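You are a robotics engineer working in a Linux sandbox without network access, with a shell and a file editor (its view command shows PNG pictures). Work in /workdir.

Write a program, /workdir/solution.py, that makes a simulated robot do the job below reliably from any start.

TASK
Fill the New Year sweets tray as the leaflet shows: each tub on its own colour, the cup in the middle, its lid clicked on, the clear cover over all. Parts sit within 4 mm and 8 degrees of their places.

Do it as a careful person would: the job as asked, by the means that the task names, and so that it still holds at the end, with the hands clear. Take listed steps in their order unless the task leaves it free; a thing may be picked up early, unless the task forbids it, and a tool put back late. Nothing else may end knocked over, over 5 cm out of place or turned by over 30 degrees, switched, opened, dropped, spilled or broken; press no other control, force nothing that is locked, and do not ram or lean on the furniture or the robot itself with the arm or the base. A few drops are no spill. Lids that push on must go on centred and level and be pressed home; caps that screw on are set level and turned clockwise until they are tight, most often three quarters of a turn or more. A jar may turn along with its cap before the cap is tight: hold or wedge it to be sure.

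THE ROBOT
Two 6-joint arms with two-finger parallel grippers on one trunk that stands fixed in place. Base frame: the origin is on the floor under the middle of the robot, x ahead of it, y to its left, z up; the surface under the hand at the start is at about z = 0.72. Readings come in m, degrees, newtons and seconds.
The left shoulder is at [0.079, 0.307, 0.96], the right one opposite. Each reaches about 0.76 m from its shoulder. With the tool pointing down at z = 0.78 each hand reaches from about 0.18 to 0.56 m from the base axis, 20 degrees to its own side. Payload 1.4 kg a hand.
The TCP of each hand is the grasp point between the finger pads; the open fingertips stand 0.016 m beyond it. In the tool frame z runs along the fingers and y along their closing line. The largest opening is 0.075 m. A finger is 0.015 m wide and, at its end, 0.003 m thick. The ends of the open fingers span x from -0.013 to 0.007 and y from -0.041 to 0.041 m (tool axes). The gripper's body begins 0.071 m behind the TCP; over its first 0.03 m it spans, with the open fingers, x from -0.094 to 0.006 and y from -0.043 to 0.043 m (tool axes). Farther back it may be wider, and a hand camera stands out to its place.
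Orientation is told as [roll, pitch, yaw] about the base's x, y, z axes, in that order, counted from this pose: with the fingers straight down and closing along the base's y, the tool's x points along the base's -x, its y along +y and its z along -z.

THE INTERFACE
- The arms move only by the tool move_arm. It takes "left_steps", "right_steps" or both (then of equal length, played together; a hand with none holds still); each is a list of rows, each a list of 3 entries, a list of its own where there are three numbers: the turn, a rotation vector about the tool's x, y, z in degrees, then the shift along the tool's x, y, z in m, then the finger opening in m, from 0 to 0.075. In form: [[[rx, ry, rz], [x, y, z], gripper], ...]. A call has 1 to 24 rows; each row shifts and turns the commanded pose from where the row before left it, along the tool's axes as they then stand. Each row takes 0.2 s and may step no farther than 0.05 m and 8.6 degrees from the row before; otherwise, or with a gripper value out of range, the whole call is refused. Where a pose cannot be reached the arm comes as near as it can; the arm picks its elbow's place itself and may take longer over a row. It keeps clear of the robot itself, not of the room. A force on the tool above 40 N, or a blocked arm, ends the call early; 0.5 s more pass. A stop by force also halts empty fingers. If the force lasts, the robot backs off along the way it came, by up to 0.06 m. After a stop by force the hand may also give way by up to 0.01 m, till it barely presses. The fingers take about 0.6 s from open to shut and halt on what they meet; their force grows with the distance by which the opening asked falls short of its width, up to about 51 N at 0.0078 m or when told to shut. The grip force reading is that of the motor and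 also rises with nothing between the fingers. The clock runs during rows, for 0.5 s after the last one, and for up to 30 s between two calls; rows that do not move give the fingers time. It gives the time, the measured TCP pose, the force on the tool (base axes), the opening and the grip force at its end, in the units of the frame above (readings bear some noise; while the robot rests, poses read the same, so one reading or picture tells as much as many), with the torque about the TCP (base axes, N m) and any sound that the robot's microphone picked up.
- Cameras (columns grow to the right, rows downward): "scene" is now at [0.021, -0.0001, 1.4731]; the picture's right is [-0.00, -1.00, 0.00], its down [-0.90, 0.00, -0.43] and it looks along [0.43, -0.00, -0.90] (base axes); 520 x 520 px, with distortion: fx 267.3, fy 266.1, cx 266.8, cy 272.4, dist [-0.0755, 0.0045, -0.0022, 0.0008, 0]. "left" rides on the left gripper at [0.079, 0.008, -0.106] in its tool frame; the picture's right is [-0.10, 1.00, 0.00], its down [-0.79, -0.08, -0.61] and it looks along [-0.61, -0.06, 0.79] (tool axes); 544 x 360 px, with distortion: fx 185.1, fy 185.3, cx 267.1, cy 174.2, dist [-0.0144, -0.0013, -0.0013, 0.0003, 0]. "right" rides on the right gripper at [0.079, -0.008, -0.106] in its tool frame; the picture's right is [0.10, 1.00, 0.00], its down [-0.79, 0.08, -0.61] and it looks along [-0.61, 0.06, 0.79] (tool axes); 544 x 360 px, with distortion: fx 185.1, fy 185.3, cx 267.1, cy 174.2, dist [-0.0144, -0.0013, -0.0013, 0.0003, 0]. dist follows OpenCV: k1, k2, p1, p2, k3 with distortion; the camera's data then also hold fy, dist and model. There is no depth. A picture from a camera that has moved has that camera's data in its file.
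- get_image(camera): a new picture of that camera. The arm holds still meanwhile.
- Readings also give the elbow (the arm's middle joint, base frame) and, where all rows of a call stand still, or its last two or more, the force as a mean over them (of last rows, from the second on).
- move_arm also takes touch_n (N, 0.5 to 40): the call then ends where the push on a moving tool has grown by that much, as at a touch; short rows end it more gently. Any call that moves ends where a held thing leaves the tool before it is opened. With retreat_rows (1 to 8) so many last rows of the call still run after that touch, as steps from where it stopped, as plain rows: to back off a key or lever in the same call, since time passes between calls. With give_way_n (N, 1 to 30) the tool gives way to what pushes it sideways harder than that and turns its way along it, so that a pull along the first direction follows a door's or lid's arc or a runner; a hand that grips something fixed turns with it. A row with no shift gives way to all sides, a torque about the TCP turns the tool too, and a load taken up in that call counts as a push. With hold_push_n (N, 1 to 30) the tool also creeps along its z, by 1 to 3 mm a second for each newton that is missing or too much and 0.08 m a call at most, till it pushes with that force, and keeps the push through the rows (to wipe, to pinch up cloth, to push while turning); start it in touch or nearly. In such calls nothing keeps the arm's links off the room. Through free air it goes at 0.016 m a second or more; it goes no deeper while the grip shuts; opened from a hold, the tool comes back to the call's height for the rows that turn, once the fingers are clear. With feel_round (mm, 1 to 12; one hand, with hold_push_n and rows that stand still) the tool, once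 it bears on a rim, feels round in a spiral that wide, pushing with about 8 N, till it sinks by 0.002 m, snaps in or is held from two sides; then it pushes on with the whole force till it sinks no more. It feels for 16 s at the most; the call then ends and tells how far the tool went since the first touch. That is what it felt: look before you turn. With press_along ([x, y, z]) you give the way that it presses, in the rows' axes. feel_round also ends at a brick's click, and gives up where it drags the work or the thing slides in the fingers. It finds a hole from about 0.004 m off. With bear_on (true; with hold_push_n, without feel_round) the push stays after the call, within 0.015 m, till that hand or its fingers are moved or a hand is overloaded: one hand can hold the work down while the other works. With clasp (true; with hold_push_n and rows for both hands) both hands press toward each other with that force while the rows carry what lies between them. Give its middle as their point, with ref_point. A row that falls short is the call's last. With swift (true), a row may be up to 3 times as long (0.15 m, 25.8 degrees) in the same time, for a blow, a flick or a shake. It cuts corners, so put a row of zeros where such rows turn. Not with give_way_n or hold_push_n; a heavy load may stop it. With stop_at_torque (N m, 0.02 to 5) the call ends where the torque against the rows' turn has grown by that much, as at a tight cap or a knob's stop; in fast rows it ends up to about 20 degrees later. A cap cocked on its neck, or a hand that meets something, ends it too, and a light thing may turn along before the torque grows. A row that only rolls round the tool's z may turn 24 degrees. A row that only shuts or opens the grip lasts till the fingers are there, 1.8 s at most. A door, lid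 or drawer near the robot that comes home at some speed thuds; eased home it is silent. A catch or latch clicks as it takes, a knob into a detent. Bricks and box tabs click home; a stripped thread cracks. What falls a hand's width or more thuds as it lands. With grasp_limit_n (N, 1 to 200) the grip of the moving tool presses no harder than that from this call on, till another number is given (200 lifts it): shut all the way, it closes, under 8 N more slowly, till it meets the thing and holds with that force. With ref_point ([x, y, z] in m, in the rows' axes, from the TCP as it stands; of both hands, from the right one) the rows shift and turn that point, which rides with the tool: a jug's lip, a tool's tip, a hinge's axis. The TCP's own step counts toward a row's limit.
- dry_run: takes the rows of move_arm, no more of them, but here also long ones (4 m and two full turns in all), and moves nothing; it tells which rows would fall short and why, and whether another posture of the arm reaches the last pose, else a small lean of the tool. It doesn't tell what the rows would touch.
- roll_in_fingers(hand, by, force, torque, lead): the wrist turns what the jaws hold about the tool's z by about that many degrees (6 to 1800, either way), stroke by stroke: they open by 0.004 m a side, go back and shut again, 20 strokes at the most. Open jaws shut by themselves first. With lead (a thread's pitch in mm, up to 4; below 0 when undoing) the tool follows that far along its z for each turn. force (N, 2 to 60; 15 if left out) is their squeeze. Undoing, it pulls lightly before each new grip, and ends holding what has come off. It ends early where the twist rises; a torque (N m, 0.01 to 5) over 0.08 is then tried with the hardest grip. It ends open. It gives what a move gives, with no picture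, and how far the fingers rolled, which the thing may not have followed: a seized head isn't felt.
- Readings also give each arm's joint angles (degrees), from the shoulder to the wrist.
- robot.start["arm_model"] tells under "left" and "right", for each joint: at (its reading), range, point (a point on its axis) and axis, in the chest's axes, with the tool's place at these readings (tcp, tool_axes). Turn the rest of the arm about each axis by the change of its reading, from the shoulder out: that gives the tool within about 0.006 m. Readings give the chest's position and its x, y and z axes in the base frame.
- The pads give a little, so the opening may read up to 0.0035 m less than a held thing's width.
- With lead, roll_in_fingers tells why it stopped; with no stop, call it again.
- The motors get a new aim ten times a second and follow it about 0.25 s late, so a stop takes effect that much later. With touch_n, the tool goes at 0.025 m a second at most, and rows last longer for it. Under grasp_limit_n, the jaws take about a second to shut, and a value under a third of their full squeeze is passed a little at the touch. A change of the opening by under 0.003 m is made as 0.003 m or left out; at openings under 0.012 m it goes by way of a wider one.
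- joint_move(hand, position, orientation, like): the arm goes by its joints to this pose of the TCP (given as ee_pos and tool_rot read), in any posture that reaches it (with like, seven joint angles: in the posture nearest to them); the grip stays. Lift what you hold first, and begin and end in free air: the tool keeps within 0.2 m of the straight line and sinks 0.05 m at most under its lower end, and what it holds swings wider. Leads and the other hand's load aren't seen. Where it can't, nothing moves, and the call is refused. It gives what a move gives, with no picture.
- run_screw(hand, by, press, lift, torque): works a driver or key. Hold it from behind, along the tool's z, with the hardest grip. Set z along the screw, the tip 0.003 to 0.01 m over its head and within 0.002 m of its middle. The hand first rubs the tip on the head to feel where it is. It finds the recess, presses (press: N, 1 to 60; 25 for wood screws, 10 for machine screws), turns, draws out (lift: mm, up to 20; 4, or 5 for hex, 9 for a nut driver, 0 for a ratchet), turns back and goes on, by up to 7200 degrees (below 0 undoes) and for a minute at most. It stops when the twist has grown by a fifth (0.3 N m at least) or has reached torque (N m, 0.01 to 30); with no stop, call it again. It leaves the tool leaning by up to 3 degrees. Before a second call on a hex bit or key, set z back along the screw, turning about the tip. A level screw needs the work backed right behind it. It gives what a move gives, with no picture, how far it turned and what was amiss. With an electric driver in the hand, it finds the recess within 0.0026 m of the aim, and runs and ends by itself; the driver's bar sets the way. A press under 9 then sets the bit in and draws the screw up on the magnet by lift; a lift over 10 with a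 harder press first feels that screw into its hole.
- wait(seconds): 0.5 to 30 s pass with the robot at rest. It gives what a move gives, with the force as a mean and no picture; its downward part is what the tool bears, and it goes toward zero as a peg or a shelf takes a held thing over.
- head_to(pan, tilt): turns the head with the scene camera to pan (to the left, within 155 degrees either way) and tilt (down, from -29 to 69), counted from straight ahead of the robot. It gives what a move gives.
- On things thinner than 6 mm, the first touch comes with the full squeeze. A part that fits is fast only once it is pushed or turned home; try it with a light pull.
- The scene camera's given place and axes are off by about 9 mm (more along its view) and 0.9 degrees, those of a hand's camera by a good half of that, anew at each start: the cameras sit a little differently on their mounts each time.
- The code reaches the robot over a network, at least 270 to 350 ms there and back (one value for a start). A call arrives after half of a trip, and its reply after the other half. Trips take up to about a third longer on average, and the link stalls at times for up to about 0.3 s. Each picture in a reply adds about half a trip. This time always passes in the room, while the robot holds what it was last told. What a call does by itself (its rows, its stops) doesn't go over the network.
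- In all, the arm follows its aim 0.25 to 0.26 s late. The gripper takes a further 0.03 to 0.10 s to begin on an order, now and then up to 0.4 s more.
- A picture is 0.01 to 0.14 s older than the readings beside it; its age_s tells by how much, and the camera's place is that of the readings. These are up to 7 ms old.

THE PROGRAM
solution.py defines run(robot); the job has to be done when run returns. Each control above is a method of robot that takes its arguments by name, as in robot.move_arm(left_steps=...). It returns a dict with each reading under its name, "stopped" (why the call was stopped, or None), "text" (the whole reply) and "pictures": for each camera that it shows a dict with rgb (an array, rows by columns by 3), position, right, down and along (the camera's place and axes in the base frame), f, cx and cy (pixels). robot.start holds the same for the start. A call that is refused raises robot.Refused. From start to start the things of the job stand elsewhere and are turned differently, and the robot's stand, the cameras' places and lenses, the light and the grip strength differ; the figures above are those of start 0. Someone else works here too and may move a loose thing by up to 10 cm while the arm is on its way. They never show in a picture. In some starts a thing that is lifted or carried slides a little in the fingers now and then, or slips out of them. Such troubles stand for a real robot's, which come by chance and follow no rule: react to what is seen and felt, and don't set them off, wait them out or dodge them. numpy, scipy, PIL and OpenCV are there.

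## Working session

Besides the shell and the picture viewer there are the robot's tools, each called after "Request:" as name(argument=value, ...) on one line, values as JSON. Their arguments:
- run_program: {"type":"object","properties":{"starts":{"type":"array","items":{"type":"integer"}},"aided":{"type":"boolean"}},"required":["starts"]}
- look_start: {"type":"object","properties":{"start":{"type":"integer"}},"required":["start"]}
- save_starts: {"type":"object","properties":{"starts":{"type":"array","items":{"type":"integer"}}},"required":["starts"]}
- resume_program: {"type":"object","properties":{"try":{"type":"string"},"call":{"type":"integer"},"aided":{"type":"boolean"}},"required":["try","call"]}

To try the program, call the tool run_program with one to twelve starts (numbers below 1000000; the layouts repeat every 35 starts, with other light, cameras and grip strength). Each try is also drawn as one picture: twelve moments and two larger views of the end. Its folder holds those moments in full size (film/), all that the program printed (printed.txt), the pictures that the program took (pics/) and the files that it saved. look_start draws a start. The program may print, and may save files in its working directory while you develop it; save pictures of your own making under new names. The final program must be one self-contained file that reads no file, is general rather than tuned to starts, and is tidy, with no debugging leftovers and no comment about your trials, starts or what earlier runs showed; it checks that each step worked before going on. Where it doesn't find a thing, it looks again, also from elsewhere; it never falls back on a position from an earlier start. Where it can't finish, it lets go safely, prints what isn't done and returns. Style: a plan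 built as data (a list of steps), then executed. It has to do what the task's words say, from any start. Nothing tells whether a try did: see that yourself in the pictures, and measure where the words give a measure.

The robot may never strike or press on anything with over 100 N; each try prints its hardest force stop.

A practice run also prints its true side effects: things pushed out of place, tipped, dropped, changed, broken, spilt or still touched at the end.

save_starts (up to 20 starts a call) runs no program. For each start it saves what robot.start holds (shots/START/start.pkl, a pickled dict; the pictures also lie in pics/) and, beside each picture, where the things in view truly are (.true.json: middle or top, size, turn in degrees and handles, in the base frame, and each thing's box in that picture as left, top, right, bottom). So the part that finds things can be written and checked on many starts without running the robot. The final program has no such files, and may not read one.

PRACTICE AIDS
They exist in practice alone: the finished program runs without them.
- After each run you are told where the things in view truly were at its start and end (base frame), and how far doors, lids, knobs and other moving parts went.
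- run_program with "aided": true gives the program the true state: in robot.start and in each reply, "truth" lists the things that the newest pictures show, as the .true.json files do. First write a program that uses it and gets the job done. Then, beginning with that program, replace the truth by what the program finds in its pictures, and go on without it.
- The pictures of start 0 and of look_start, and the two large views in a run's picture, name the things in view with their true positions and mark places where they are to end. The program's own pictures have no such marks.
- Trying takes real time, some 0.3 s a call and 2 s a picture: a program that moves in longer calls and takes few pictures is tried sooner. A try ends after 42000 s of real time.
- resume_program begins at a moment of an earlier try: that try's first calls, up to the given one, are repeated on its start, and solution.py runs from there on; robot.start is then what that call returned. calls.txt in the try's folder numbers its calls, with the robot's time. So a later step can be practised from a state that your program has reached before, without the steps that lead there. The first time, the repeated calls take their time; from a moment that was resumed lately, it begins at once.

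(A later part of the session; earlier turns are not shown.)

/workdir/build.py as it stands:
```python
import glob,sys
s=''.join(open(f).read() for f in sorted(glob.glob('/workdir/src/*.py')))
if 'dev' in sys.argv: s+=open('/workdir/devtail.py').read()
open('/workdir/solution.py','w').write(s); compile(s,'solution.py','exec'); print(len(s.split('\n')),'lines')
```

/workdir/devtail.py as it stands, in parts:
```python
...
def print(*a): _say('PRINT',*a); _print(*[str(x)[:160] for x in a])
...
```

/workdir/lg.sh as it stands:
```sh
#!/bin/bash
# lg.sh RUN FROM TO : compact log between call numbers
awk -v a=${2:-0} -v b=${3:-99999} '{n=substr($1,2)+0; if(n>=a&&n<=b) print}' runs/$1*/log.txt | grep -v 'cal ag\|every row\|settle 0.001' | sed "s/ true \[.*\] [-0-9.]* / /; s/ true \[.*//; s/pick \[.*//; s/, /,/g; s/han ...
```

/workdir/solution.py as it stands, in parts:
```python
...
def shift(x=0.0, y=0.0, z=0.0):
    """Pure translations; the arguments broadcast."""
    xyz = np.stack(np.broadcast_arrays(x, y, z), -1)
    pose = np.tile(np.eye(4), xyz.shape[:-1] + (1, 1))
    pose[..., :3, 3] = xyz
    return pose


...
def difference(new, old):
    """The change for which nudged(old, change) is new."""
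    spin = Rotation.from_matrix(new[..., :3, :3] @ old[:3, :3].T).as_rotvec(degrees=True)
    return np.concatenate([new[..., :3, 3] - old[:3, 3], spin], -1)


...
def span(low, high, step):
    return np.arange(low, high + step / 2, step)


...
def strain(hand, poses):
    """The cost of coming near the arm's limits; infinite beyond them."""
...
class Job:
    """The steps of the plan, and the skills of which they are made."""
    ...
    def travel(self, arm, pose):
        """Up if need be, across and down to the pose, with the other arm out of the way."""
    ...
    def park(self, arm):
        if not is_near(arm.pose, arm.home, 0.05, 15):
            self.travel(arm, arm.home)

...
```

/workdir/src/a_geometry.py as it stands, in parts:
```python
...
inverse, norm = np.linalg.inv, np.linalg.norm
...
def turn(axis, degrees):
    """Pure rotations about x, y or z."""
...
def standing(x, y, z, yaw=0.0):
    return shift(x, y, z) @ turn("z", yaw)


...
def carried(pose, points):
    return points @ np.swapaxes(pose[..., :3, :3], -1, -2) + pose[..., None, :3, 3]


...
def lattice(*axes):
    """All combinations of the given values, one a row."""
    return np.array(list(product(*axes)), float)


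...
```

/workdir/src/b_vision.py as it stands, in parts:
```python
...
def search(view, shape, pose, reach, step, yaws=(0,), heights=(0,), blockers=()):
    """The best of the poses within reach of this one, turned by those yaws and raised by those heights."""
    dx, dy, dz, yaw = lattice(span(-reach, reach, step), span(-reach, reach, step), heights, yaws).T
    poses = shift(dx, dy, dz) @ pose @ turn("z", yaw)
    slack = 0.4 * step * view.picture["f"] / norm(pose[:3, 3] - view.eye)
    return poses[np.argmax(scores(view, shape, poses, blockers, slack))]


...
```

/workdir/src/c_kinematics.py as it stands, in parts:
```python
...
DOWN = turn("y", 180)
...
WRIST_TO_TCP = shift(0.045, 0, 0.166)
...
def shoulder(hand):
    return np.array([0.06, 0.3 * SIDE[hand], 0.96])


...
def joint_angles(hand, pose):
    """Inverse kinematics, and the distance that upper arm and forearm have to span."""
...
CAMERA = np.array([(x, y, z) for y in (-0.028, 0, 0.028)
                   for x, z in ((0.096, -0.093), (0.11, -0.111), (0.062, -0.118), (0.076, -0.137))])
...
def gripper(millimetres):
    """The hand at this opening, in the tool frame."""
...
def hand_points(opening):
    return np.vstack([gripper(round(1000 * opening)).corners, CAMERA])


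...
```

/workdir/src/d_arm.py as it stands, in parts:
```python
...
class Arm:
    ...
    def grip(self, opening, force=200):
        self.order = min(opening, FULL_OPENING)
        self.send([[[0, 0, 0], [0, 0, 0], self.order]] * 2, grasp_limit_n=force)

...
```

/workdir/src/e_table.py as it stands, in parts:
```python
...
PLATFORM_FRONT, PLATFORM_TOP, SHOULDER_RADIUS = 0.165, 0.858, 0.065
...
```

```bash
cd /workdir && cat runs/012*/log.txt | sed 's/, /,/g'
```

```text
   wait 1 got [0.0,0.0,0.0]
   wait 1 got [0.0,0.0,0.0]
 cmd [0,0,-20] r1 z0 got [-0.6,0.1,-17.9] dt 1.1
   wait 0.5 got [-0.2,-0.5,0.5]
   wait 1 got [0.0,0.0,0.0]
 cmd [0,0,0] r1 z0 got [0.0,0.0,0.0] dt 1.1
 cmd [0,0,0] r1 z0 got [0.0,0.0,0.0] dt 1.0
 cmd [0,0,0] r1 z5 got [0.0,0.0,0.0] dt 2.1
 cmd [1,0,0] r1 z0 got [0.1,0.4,-0.7] dt 1.1
   wait 0.5 got [0.0,-0.1,0.1]
 cmd [1,0,0] r1 z0 got [-0.3,-1.1,-1.2] dt 1.1
   wait 0.5 got [0.6,0.8,0.4]
 cmd [1,0,0] r1 z0 got [0.6,0.4,-0.9] dt 1.2
   wait 0.5 got [0.0,-0.1,0.1]
 cmd [1,0,0] r1 z0 got [1.3,-0.5,0.5] dt 1.1
   wait 0.5 got [0.0,0.0,0.1]
 cmd [1,0,0] r1 z0 got [1.5,-0.6,0.5] dt 1.2
   wait 0.5 got [0.0,0.0,0.0]
 cmd [0,-1,0] r1 z0 got [-0.1,-0.3,0.0] dt 1.1
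 cmd [0,-1,0] r1 z0 got [0.0,0.0,0.0] dt 1.1
 cmd [0,-1,0] r1 z0 got [0.3,-1.0,-0.4] dt 1.1
 cmd [0,-1,0] r1 z0 got [0.0,-1.1,-0.5] dt 1.1
 cmd [0,-1,0] r1 z0 got [0.8,-0.8,0.0] dt 1.1
 cmd [0,0,0] r1 z0 got [0.0,0.0,0.1] dt 1.1
 cmd [0,0,0] r1 z0 got [0.0,0.0,0.0] dt 1.1
 cmd [-1,0,0] r1 z0 got [-0.1,-0.3,0.1] dt 1.1
 cmd [-1,0,0] r1 z0 got [-1.4,-0.4,-0.8] dt 1.1
 cmd [-1,0,0] r1 z0 got [-0.3,-0.4,0.1] dt 1.1
 cmd [-1,0,0] r1 z0 got [-3.0,1.5,-2.6] dt 1.1
 cmd [-1,0,0] r1 z0 got [0.0,0.0,-0.2] dt 1.1
 cmd [0,0,20] r1 z0 got [-1.0,-0.4,17.3] dt 1.1
 cmd [0,0,0] r1 z0 got [0.0,0.0,-0.2] dt 1.0
   wait 1 got [0.0,0.0,0.0]
 cmd [0,0,-20] r1 z3 got [-0.4,-0.8,-12.3] dt 1.7
   wait 0.5 got [0.0,0.0,0.0]
   wait 1 got [0.0,0.0,0.0]
 cmd [0,0,0] r1 z0 got [0.0,0.0,0.0] dt 1.1
 cmd [0,0,0] r1 z0 got [0.0,0.0,0.0] dt 1.0
 cmd [0,0,0] r1 z5 got [0.0,0.0,0.0] dt 2.1
 cmd [1,0,0] r1 z3 got [-0.2,0.5,-1.1] dt 1.7
   wait 0.5 got [0.0,0.0,0.0]
 cmd [1,0,0] r1 z3 got [0.9,-0.3,-0.5] dt 1.6
   wait 0.5 got [0.0,0.0,0.0]
 cmd [1,0,0] r1 z3 got [2.0,-0.2,0.5] dt 1.7
   wait 0.5 got [0.0,0.0,0.0]
 cmd [1,0,0] r1 z3 got [1.8,-1.1,0.0] dt 1.6
   wait 0.5 got [0.0,0.0,0.0]
 cmd [1,0,0] r1 z3 got [0.4,0.4,-0.3] dt 1.6
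   wait 0.5 got [0.0,0.0,0.0]
 cmd [0,-1,0] r1 z3 got [-0.2,-0.3,0.1] dt 1.7
 cmd [0,-1,0] r1 z3 got [0.7,-1.1,0.7] dt 1.7
 cmd [0,-1,0] r1 z3 got [0.4,-0.7,0.1] dt 1.7
 cmd [0,-1,0] r1 z3 got [0.0,0.0,0.0] dt 1.7
 cmd [0,-1,0] r1 z3 got [0.3,-1.5,-0.4] dt 1.7
 cmd [0,0,0] r1 z0 got [0.0,0.0,0.0] dt 1.1
 cmd [0,0,0] r1 z0 got [0.0,0.0,0.0] dt 1.1
 cmd [-1,0,0] r1 z3 got [-0.2,0.0,0.0] dt 1.7
 cmd [-1,0,0] r1 z3 got [0.0,0.0,0.0] dt 1.7
 cmd [-1,0,0] r1 z3 got [-2.8,0.6,-2.6] dt 1.7
 cmd [-1,0,0] r1 z3 got [-1.6,-0.1,-0.7] dt 1.6
 cmd [-1,0,0] r1 z3 got [-1.1,-1.4,-0.4] dt 1.7
 cmd [0,0,20] r1 z3 got [-0.8,1.0,17.9] dt 1.7
 cmd [0,0,0] r1 z0 got [0.0,0.0,0.0] dt 1.0
   wait 1 got [0.0,0.0,0.0]
 cmd [0,0,-20] r10 z0 got [0.8,-0.8,-12.5] dt 2.9
 cmd [0,0,0] r1 z0 got [0.0,0.0,0.0] dt 1.1
 cmd [0,0,0] r1 z0 got [0.0,0.0,0.0] dt 1.0
grip got [0.0,0.3,-2.7]
grip got [0.0,0.1,0.0]
```

```bash
cd /workdir; cat > t18.py <<'E'
from dev import *
import sys,glob
st,log=pickle.load(open(glob.glob(f'runs/{sys.argv[1]}*/log.pkl')[0],'rb')); h=sys.argv[2]
for i in map(int,sys.argv[3:]):
    r=log[i-1][2]
    ro,pi,ya=r[h+'_tool_rot']; P=standing(*r[h+'_ee_pos'],ya)@turn('y',pi)@turn('x',ro)@DOWN
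    H=hand_points(.075); pts=carried(P,H); d=np.maximum(pts[:,0]-PLATFORM_FRONT,pts[:,2]-PLATFORM_TOP); k=d.argmin()
    print(i,r[h+'_ee_pos'],r[h+'_tool_rot'],r[h+'_joint angles'],d.min().round(3),pts[k].round(3),H[k], 'wrist',(P@inverse(WRIST_TO_TCP))[:3,3].round(3),r[h+'_elbow'])
    print(pts[-12:].round(3)[[0,1,2,3,8,9,10,11]].tolist())
E
python t18.py 011 left 256 260; grep -h "would" runs/008*/printed.txt | sed 's/right hand would fall short: row \([0-9]*\)[0-9, ]*/\1/; s/; no clear.*//' | cut -c1-130 | head -30
```

```text
256 [0.2526, -0.2068, 0.793] [10.1, -22.0, -153.8] [67.2, 60.6, 0.0, 56.0, 51.3, 69.0, -82.4] 0.027 [ 0.192 -0.176  0.877] [-0.069 -0.043 -0.071] wrist [ 0.257 -0.172  0.961] [0.157, 0.07, 1.09]
[[0.342, -0.114, 0.837], [0.358, -0.102, 0.849], [0.32, -0.12, 0.873], [0.337, -0.108, 0.885], [0.37, -0.162, 0.846], [0.386, -0.15, 0.858], [0.348, -0.168, 0.882], [0.364, -0.156, 0.894]]
260 [0.2526, -0.2068, 0.793] [10.1, -22.0, -153.8] [67.2, 60.6, 0.0, 56.0, 51.3, 69.0, -82.4] 0.027 [ 0.192 -0.176  0.877] [-0.069 -0.043 -0.071] wrist [ 0.257 -0.172  0.961] [0.157, 0.07, 1.09]
[[0.342, -0.114, 0.837], [0.358, -0.102, 0.849], [0.32, -0.12, 0.873], [0.337, -0.108, 0.885], [0.37, -0.162, 0.846], [0.386, -0.15, 0.858], [0.348, -0.168, 0.882], [0.364, -0.156, 0.894]]
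(-0.02, 0.74, 0, 0, "12(row 12: the arm would meet the robot's body; short by 0.01 m and 0.0 degrees
```

```bash
cd /workdir && cat > exp013.py <<'E'

def run(robot):
    import pickle,re
    job=Job(robot); out=[]; rng=np.random.default_rng(0)
    for arm in job.arms.values(): job.park(arm)
    arm=job.arms['left']; job.travel(arm,standing(0.36,0.1,0.9,0)@DOWN)
    while len(out)<420:
        y=rng.uniform(-.22,.42); z=rng.uniform(.735,.83)
        R=turn('z',rng.uniform(-200,160))@turn('y',-rng.uniform(-25,45))@turn('x',rng.uniform(-15,15))@DOWN
        P=shift(span(0,22,1)*-0.006+0.3,y,z)@R
        ok=np.isfinite(strain('left',P))
        if not ok[:12].all(): continue
        P=P[:ok.argmin()] if not ok.all() else P
        mid=shift(0.06)@P[0]
        S=np.array([arm.reading,mid,*P]); steps=difference(inverse(S[:-1])@S[1:],shift())
        try: r=robot.dry_run(left_steps=[[s[3:].tolist(),s[:3].tolist(),0.075] for s in steps])
        except robot.Refused as e: continue
        out.append((P,r.get('left hand would fall short')))
    pickle.dump(out,open('probe.pkl','wb'))
E
python build.py; cat exp013.py >> solution.py
```

```text
1407 lines
```

Request:
run_program(starts=[1], aided=true)

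```text
start 1: the program ran to its end; ended at 179 s after 431 calls; force stops 0; side effects: none; picture: runs/013_start1/film.png
truly, at the start (base frame, m): lacquer sweets tray middle [0.46, 0.08, 0.729], turned -90.0 degrees; candied kumquat tub middle [0.26, -0.193, 0.737], turned 121.0 degrees; coconut ribbon tub middle [0.251, -0.082, 0.737], turned -57.0 degrees; pumpkin seed tub middle [0.398, -0.084, 0.737], turned -119.0 degrees; candied ginger tub middle [0.565, -0.239, 0.737], turned -179.0 degrees; candied tamarind tub middle [0.5, -0.082, 0.737], turned 14.0 degrees; lotus seed tub middle [0.408, -0.212, 0.737], turned -161.0 degrees; melon seed cup middle [0.306, 0.078, 0.743], turned 34.0 degrees; clear tray cover middle [0.441, 0.328, 0.759], turned -91.0 degrees; gold cup lid middle [0.545, 0.198, 0.725], turned 180.0 degrees; blue phin cup middle [0.44, -0.33, 0.75], turned -90.0 degrees; small coffee glass middle [0.387, -0.41, 0.759], turned -90.0 degrees; gold phin lid middle [0.545, -0.33, 0.737], turned -90.0 degrees; small coffee glass middle [0.475, -0.415, 0.759], turned -90.0 degrees; lantern leaflet middle [0.686, 0.22, 0.853], turned 90.0 degrees
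truly, at the end (base frame, m): lacquer sweets tray middle [0.46, 0.08, 0.729], turned -90.0 degrees; candied kumquat tub middle [0.26, -0.193, 0.737], turned 121.0 degrees; coconut ribbon tub middle [0.251, -0.082, 0.737], turned -57.0 degrees; pumpkin seed tub middle [0.398, -0.084, 0.737], turned -119.0 degrees; candied ginger tub middle [0.565, -0.239, 0.737], turned -179.0 degrees; candied tamarind tub middle [0.5, -0.082, 0.737], turned 14.0 degrees; lotus seed tub middle [0.408, -0.212, 0.737], turned -161.0 degrees; melon seed cup middle [0.306, 0.078, 0.743], turned 34.0 degrees; clear tray cover middle [0.441, 0.328, 0.759], turned -91.0 degrees; gold cup lid middle [0.545, 0.198, 0.725], turned 180.0 degrees; small coffee glass middle [0.387, -0.41, 0.759], turned -90.0 degrees; coffee serving board middle [0.415, -0.62, 0.729], turned -90.0 degrees; small coffee glass middle [0.475, -0.415, 0.759], turned -90.0 degrees; blue phin cup middle [0.44, -0.33, 0.75], turned -90.0 degrees; lantern leaflet middle [0.686, 0.22, 0.853], turned 90.0 degrees; red phin cup middle [0.535, -0.515, 0.75], turned -90.0 degrees
```

```bash
cd /workdir && cat > t21.py <<'E'
from dev import *
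import re,glob,collections
D=pickle.load(open(glob.glob('runs/013*/probe.pkl')[0],'rb')); C=collections.Counter(); hit=[]; free=[]
for P,t in D:
    if t is None: C['none']+=1; free+=list(P); continue
    m=re.search(r'\(row (\d+): ([^;(]*)[^;]*; short by ([\d.]+)',t); k=int(m[1])-2; C[m[2],k>0]+=1
    if k>0 and 'body' in m[2]: hit.append(shift(float(m[3]))@P[k]); free+=list(P[:k-1])
print(C); hit=np.array(hit); free=np.array(free); pickle.dump((hit,free),open('hit.pkl','wb'))
H=hand_points(.075); grp=np.array([0]*56+[1]*60+[2]*12)
def gap(P):
    p=carried(P,H); a,b=p[...,0]-PLATFORM_FRONT,p[...,2]-PLATFORM_TOP
    return np.where((a>0)&(b>0),np.hypot(a,b),np.maximum(a,b)),p
g,p=gap(hit); k=g.argmin(1); sh=norm(p[...,:2]-shoulder('left')[:2],axis=-1).min(1)
for c in range(3):
    s=(grp[k]==c)&(sh>.08); print(c,s.sum(),np.percentile(g.min(1)[s]*1e3,[0,10,25,50,75,90,100]).round(0) if s.any() else '')
s=np.argsort(-g.min(1))[:25]
for i in s: print(round(g[i].min()*1e3),H[k[i]].round(3),p[i,k[i]].round(3),round(sh[i],3),joint_angles('left',hit[i])[0].round())
E
python t21.py
```

```text
Counter({("the arm would meet the robot's body", True): 363, ("the arm would meet the robot's body", False): 24, 'none': 16, ('joint 4 at its end ', False): 12, ("the arm can't take that pose from this posture", False): 5})Traceback (most recent call last):
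  File "/workdir/t21.py", line 15, in <module>
    s=(grp[k]==c)&(sh>.08); print(c,s.sum(),np.percentile(g.min(1)[s]*1e3,[0,10,25,50,75,90,100]).round(0) if s.any() else '')
       ~~~^^^
IndexError: index 173 is out of bounds for axis 0 with size 128
```

```bash
cd /workdir && sed -i 's/\[0\]\*56/[0]*112/' t21.py && python t21.py
```

```text
Counter({("the arm would meet the robot's body", True): 363, ("the arm would meet the robot's body", False): 24, 'none': 16, ('joint 4 at its end ', False): 12, ("the arm can't take that pose from this posture", False): 5})
0 202 [-12.  -1.   1.   2.   4.  12.  23.]
1 54 [-14.   3.   8.  15.  19.  20.  24.]
2 79 [-25. -19. -14. -10.  -5.  -2.   5.]
36 [0.007 0.04  0.018] [0.201 0.319 0.804] 0.058 [  1.   4. 141.  42.   7.   0.]
24 [-0.094 -0.043 -0.071] [ 0.185 -0.096  0.871] 0.392 [-59.  47.  92.  31.  35.  87.]
23 [-0.094 -0.043 -0.071] [ 0.183 -0.126  0.872] 0.35 [-64.  37. 102.  18.   8.  55.]
23 [-0.048 -0.062 -0.05 ] [ 0.188 -0.07   0.837] 0.371 [-60.  49.  86.  43.  30.  74.]
21 [-0.094 -0.043 -0.071] [ 0.181 -0.13   0.872] 0.4 [-64.  53.  72.  53.  14.  77.]
20 [-0.048 -0.062 -0.05 ] [ 0.185 -0.011  0.82 ] 0.285 [-61.  41. 100.  44.  -2.  51.]
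20 [-0.094  0.043 -0.071] [0.183 0.427 0.867] 0.15 [ 28.  13. 142.  34.  -6. -96.]
20 [-0.094 -0.043 -0.071] [ 0.185 -0.123  0.84 ] 0.331 [-66.  48.  85.  46.  -2.  49.]
20 [-0.094  0.043 -0.071] [0.177 0.41  0.874] 0.139 [  27.    9.  143.   36.   -3. -100.]
20 [-0.094 -0.043 -0.071] [ 0.178 -0.056  0.873] 0.3 [-66.  33. 100.  47. -14.  56.]
20 [-0.094 -0.043 -0.071] [ 0.185 -0.043  0.856] 0.293 [-59.  40.  99.  49.   4.  63.]
20 [-0.094 -0.043 -0.071] [ 0.163 -0.032  0.878] 0.313 [-66.  31. 105.  41.  -7.  80.]
20 [-0.048 -0.062 -0.05 ] [ 0.184 -0.055  0.863] 0.376 [-70.  48.  77.  59.   4.  99.]
19 [-0.048 -0.062 -0.05 ] [ 0.184 -0.026  0.857] 0.328 [-65.  34.  99.  41.  -0.  68.]
19 [-0.048 -0.062 -0.05 ] [ 0.184 -0.151  0.838] 0.416 [-65.  48.  85.  21.  23.  58.]
19 [-0.094 -0.043 -0.071] [0.184 0.011 0.843] 0.21 [-62.  24. 123.  34. -21.  45.]
19 [-0.094 -0.043 -0.071] [0.184 0.061 0.833] 0.213 [-48.  24. 134.  19.   5.  72.]
19 [-0.094 -0.043 -0.071] [0.184 0.067 0.842] 0.204 [-46.  17. 142.   7.   8.  69.]
19 [-0.048 -0.062 -0.05 ] [0.184 0.092 0.81 ] 0.217 [-46.  22. 137.  11.  15.  67.]
19 [-0.094 -0.043 -0.071] [0.184 0.088 0.818] 0.204 [-44.  26. 137.  16.   6.  81.]
19 [-0.094 -0.043 -0.071] [ 0.183 -0.109  0.864] 0.38 [-63.  51.  78.  51.  16.  78.]
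19 [-0.094 -0.043 -0.071] [0.184 0.217 0.855] 0.13 [-29.   9. 146.  36. -22.  85.]
18 [-0.094 -0.043 -0.071] [ 0.183 -0.14   0.835] 0.374 [-63.  46. 100.   9.  17.  57.]
18 [-0.094 -0.043 -0.071] [0.183 0.132 0.838] 0.185 [-32.  23. 142.  15.  24.  98.]
18 [-0.094 -0.043 -0.071] [ 0.183 -0.113  0.848] 0.365 [-65.  56.  70.  64.   1.  66.]
```

```bash
cd /workdir && cat > t22.py <<'E'
from dev import *
hit,free=pickle.load(open('hit.pkl','rb'))
def gap(P,H,f=PLATFORM_FRONT,t=PLATFORM_TOP):
    p=carried(P,H); return np.minimum(np.maximum(p[...,0]-f,p[...,2]-t),norm(p[...,:2]-shoulder('left')[:2],axis=-1)-SHOULDER_RADIUS).min(1)
H0=hand_points(.075); res=[]
for x,y,z,f,t in product((-.085,-.094,-.1),(.055,.065,.075,.085),(-.06,-.071),(.155,.16,.165),(.85,.858)):
    H=np.vstack([H0,lattice([x,x/2],[-y,y],[z,-.11])]); g=gap(hit,H,f,t)*1e3
    res.append((np.percentile(g,98)-np.mean(g),x,y,z,f,t,np.percentile(g,[0,10,50,90,98,100]).round(0).tolist()))
for r in sorted(res)[:8]: print(r[1:])
print(np.percentile(gap(hit,H0)*1e3,[0,10,50,90,98,100]).round(0))
E
python t22.py
```

```text
(-0.094, 0.065, -0.06, 0.155, 0.858, [-40.0, -10.0, 9.0, 13.0, 16.0, 25.0])
(-0.094, 0.065, -0.06, 0.16, 0.858, [-40.0, -12.0, 5.0, 9.0, 12.0, 22.0])
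(-0.1, 0.065, -0.06, 0.155, 0.858, [-40.0, -10.0, 7.0, 13.0, 16.0, 27.0])
(-0.094, 0.075, -0.06, 0.155, 0.858, [-40.0, -11.0, 4.0, 12.0, 14.0, 25.0])
(-0.085, 0.065, -0.06, 0.165, 0.858, [-40.0, -14.0, 1.0, 6.0, 10.0, 17.0])
(-0.085, 0.065, -0.06, 0.16, 0.858, [-40.0, -11.0, 5.0, 10.0, 14.0, 22.0])
(-0.085, 0.065, -0.06, 0.155, 0.85, [-40.0, -5.0, 10.0, 16.0, 20.0, 27.0])
(-0.094, 0.055, -0.06, 0.165, 0.858, [-40.0, -13.0, 1.0, 8.0, 11.0, 17.0])
[-40. -13.   1.  15.  19.  20.]
```

```bash
cd /workdir && cat > ed.py <<'E'
def sub(f,a,b,n=1):
    import glob
    f=glob.glob(f'/workdir/src/{f}*')[0] if len(f)==1 else f
    s=open(f).read(); assert s.count(a)>=1,(f,a); open(f,'w').write(s.replace(a,b,n))
E
python - <<'E'
from ed import sub
sub('g','''        grip = move.grip @ inverse(move.pick) @ arm.pose
        arm.grip(0, shape.force)
''','''        arm.grip(0, shape.force)
''')
sub('g',"replace(move, grip=grip)","replace(move, grip=shift(x=off_middle) @ grip)")
sub('g',"        self.held = replace(move, grip=shift(x=off_middle) @ grip)\n","""        grip = move.grip @ inverse(move.pick) @ arm.pose
        self.held = replace(move, grip=shift(move.grip[0, 3] - grip[0, 3]) @ grip)  # the pads have centred it
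""")
sub('c',"CAMERA = np.array(","MOTOR_CORNERS = lattice([-0.094, -0.047], [-0.065, 0.065], [-0.06, -0.11])\nCAMERA = np.array(")
sub('c',"gripper(round(1000 * opening)).corners, CAMERA]","gripper(round(1000 * opening)).corners, MOTOR_CORNERS, CAMERA]")
sub('e',"= 0.165, 0.858, 0.065","= 0.168, 0.858, 0.065")
E
python build.py dev; OMP_NUM_THREADS=1 timeout 560 python t12.py 3 8 9 13 16 23 5 20 | cut -c1-330
```

```text
1475 lines
3 gr:l35(6) pi:l30t4(7) or:r20(3) wh:r20(2) br:l35c14(16) ye:l10(3) cu:l-10(4) li:l-10(2) co:l5(1) 1s
8 gr*:r0(24) gr:l40t12(19) pi:r40(4) or*:r5(8) or:r20(3) wh:r10c7(4) br:r15c-7(7) ye:r30c-7(11) cu:r25(4) co*:l20(9) li:l50(8) co:r25(2) 3s
9 gr*:r-10(12) gr:l35(6) pi:r40(4) or*:r5(8) or:r10(3) wh:r10(1) br:r5c14(19) ye*:r30c14(20) ye:r20(1) cu:r25(4) co*:l5(8) li:l50(7) co:r15(2) 3s
13 gr*:r10c-7(24) gr:l40t8(15) pi*:r5(11) pi:r40(5) or:r20(2) wh:r10(1) br*:r10(8) br:r15(1) ye*:r40c14(23) ye:l35(4) cu:r25(4) li:r25(3) co:l40(4) 2s
16 gr*:r-15c7(14) gr:l35(5) pi*:r10(21) pi:r50t4(14) or:r45(5) wh*:r5(8) wh:l10(3) br*:r35c-25(36) br:l10(3) ye*:r0c25(31) ye:l15(3) cu:l25(4) li:l25(17) co:l20(2) 3s
23 gr*:r5(11) gr:l35(6) pi:r25(6) or:r10(1) wh:r10(2) br:r25(2) ye:r20c-14(21) cu:r25(5) co*:l5(8) li:l50(7) co:r15(2) 2s
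5 gr*:r10(13) gr:l35(6) pi:r35(4) or*:r10(9) or:r10(3) wh:r10(2) br:r25c14(18) ye:r20c-14(16) cu:r25(4) li:l35(12) co:l30(3) 2s
20 gr:l35c7(8) pi:r40c-7(11) or*:r10(9) or:l25(4) wh:r20t4(7) br*:r25c-14(18) br:l10(3) ye*:r-25c7(18) ye:l10(2) cu:l25(4) li:l25(7) co:l15(1) 2s
```

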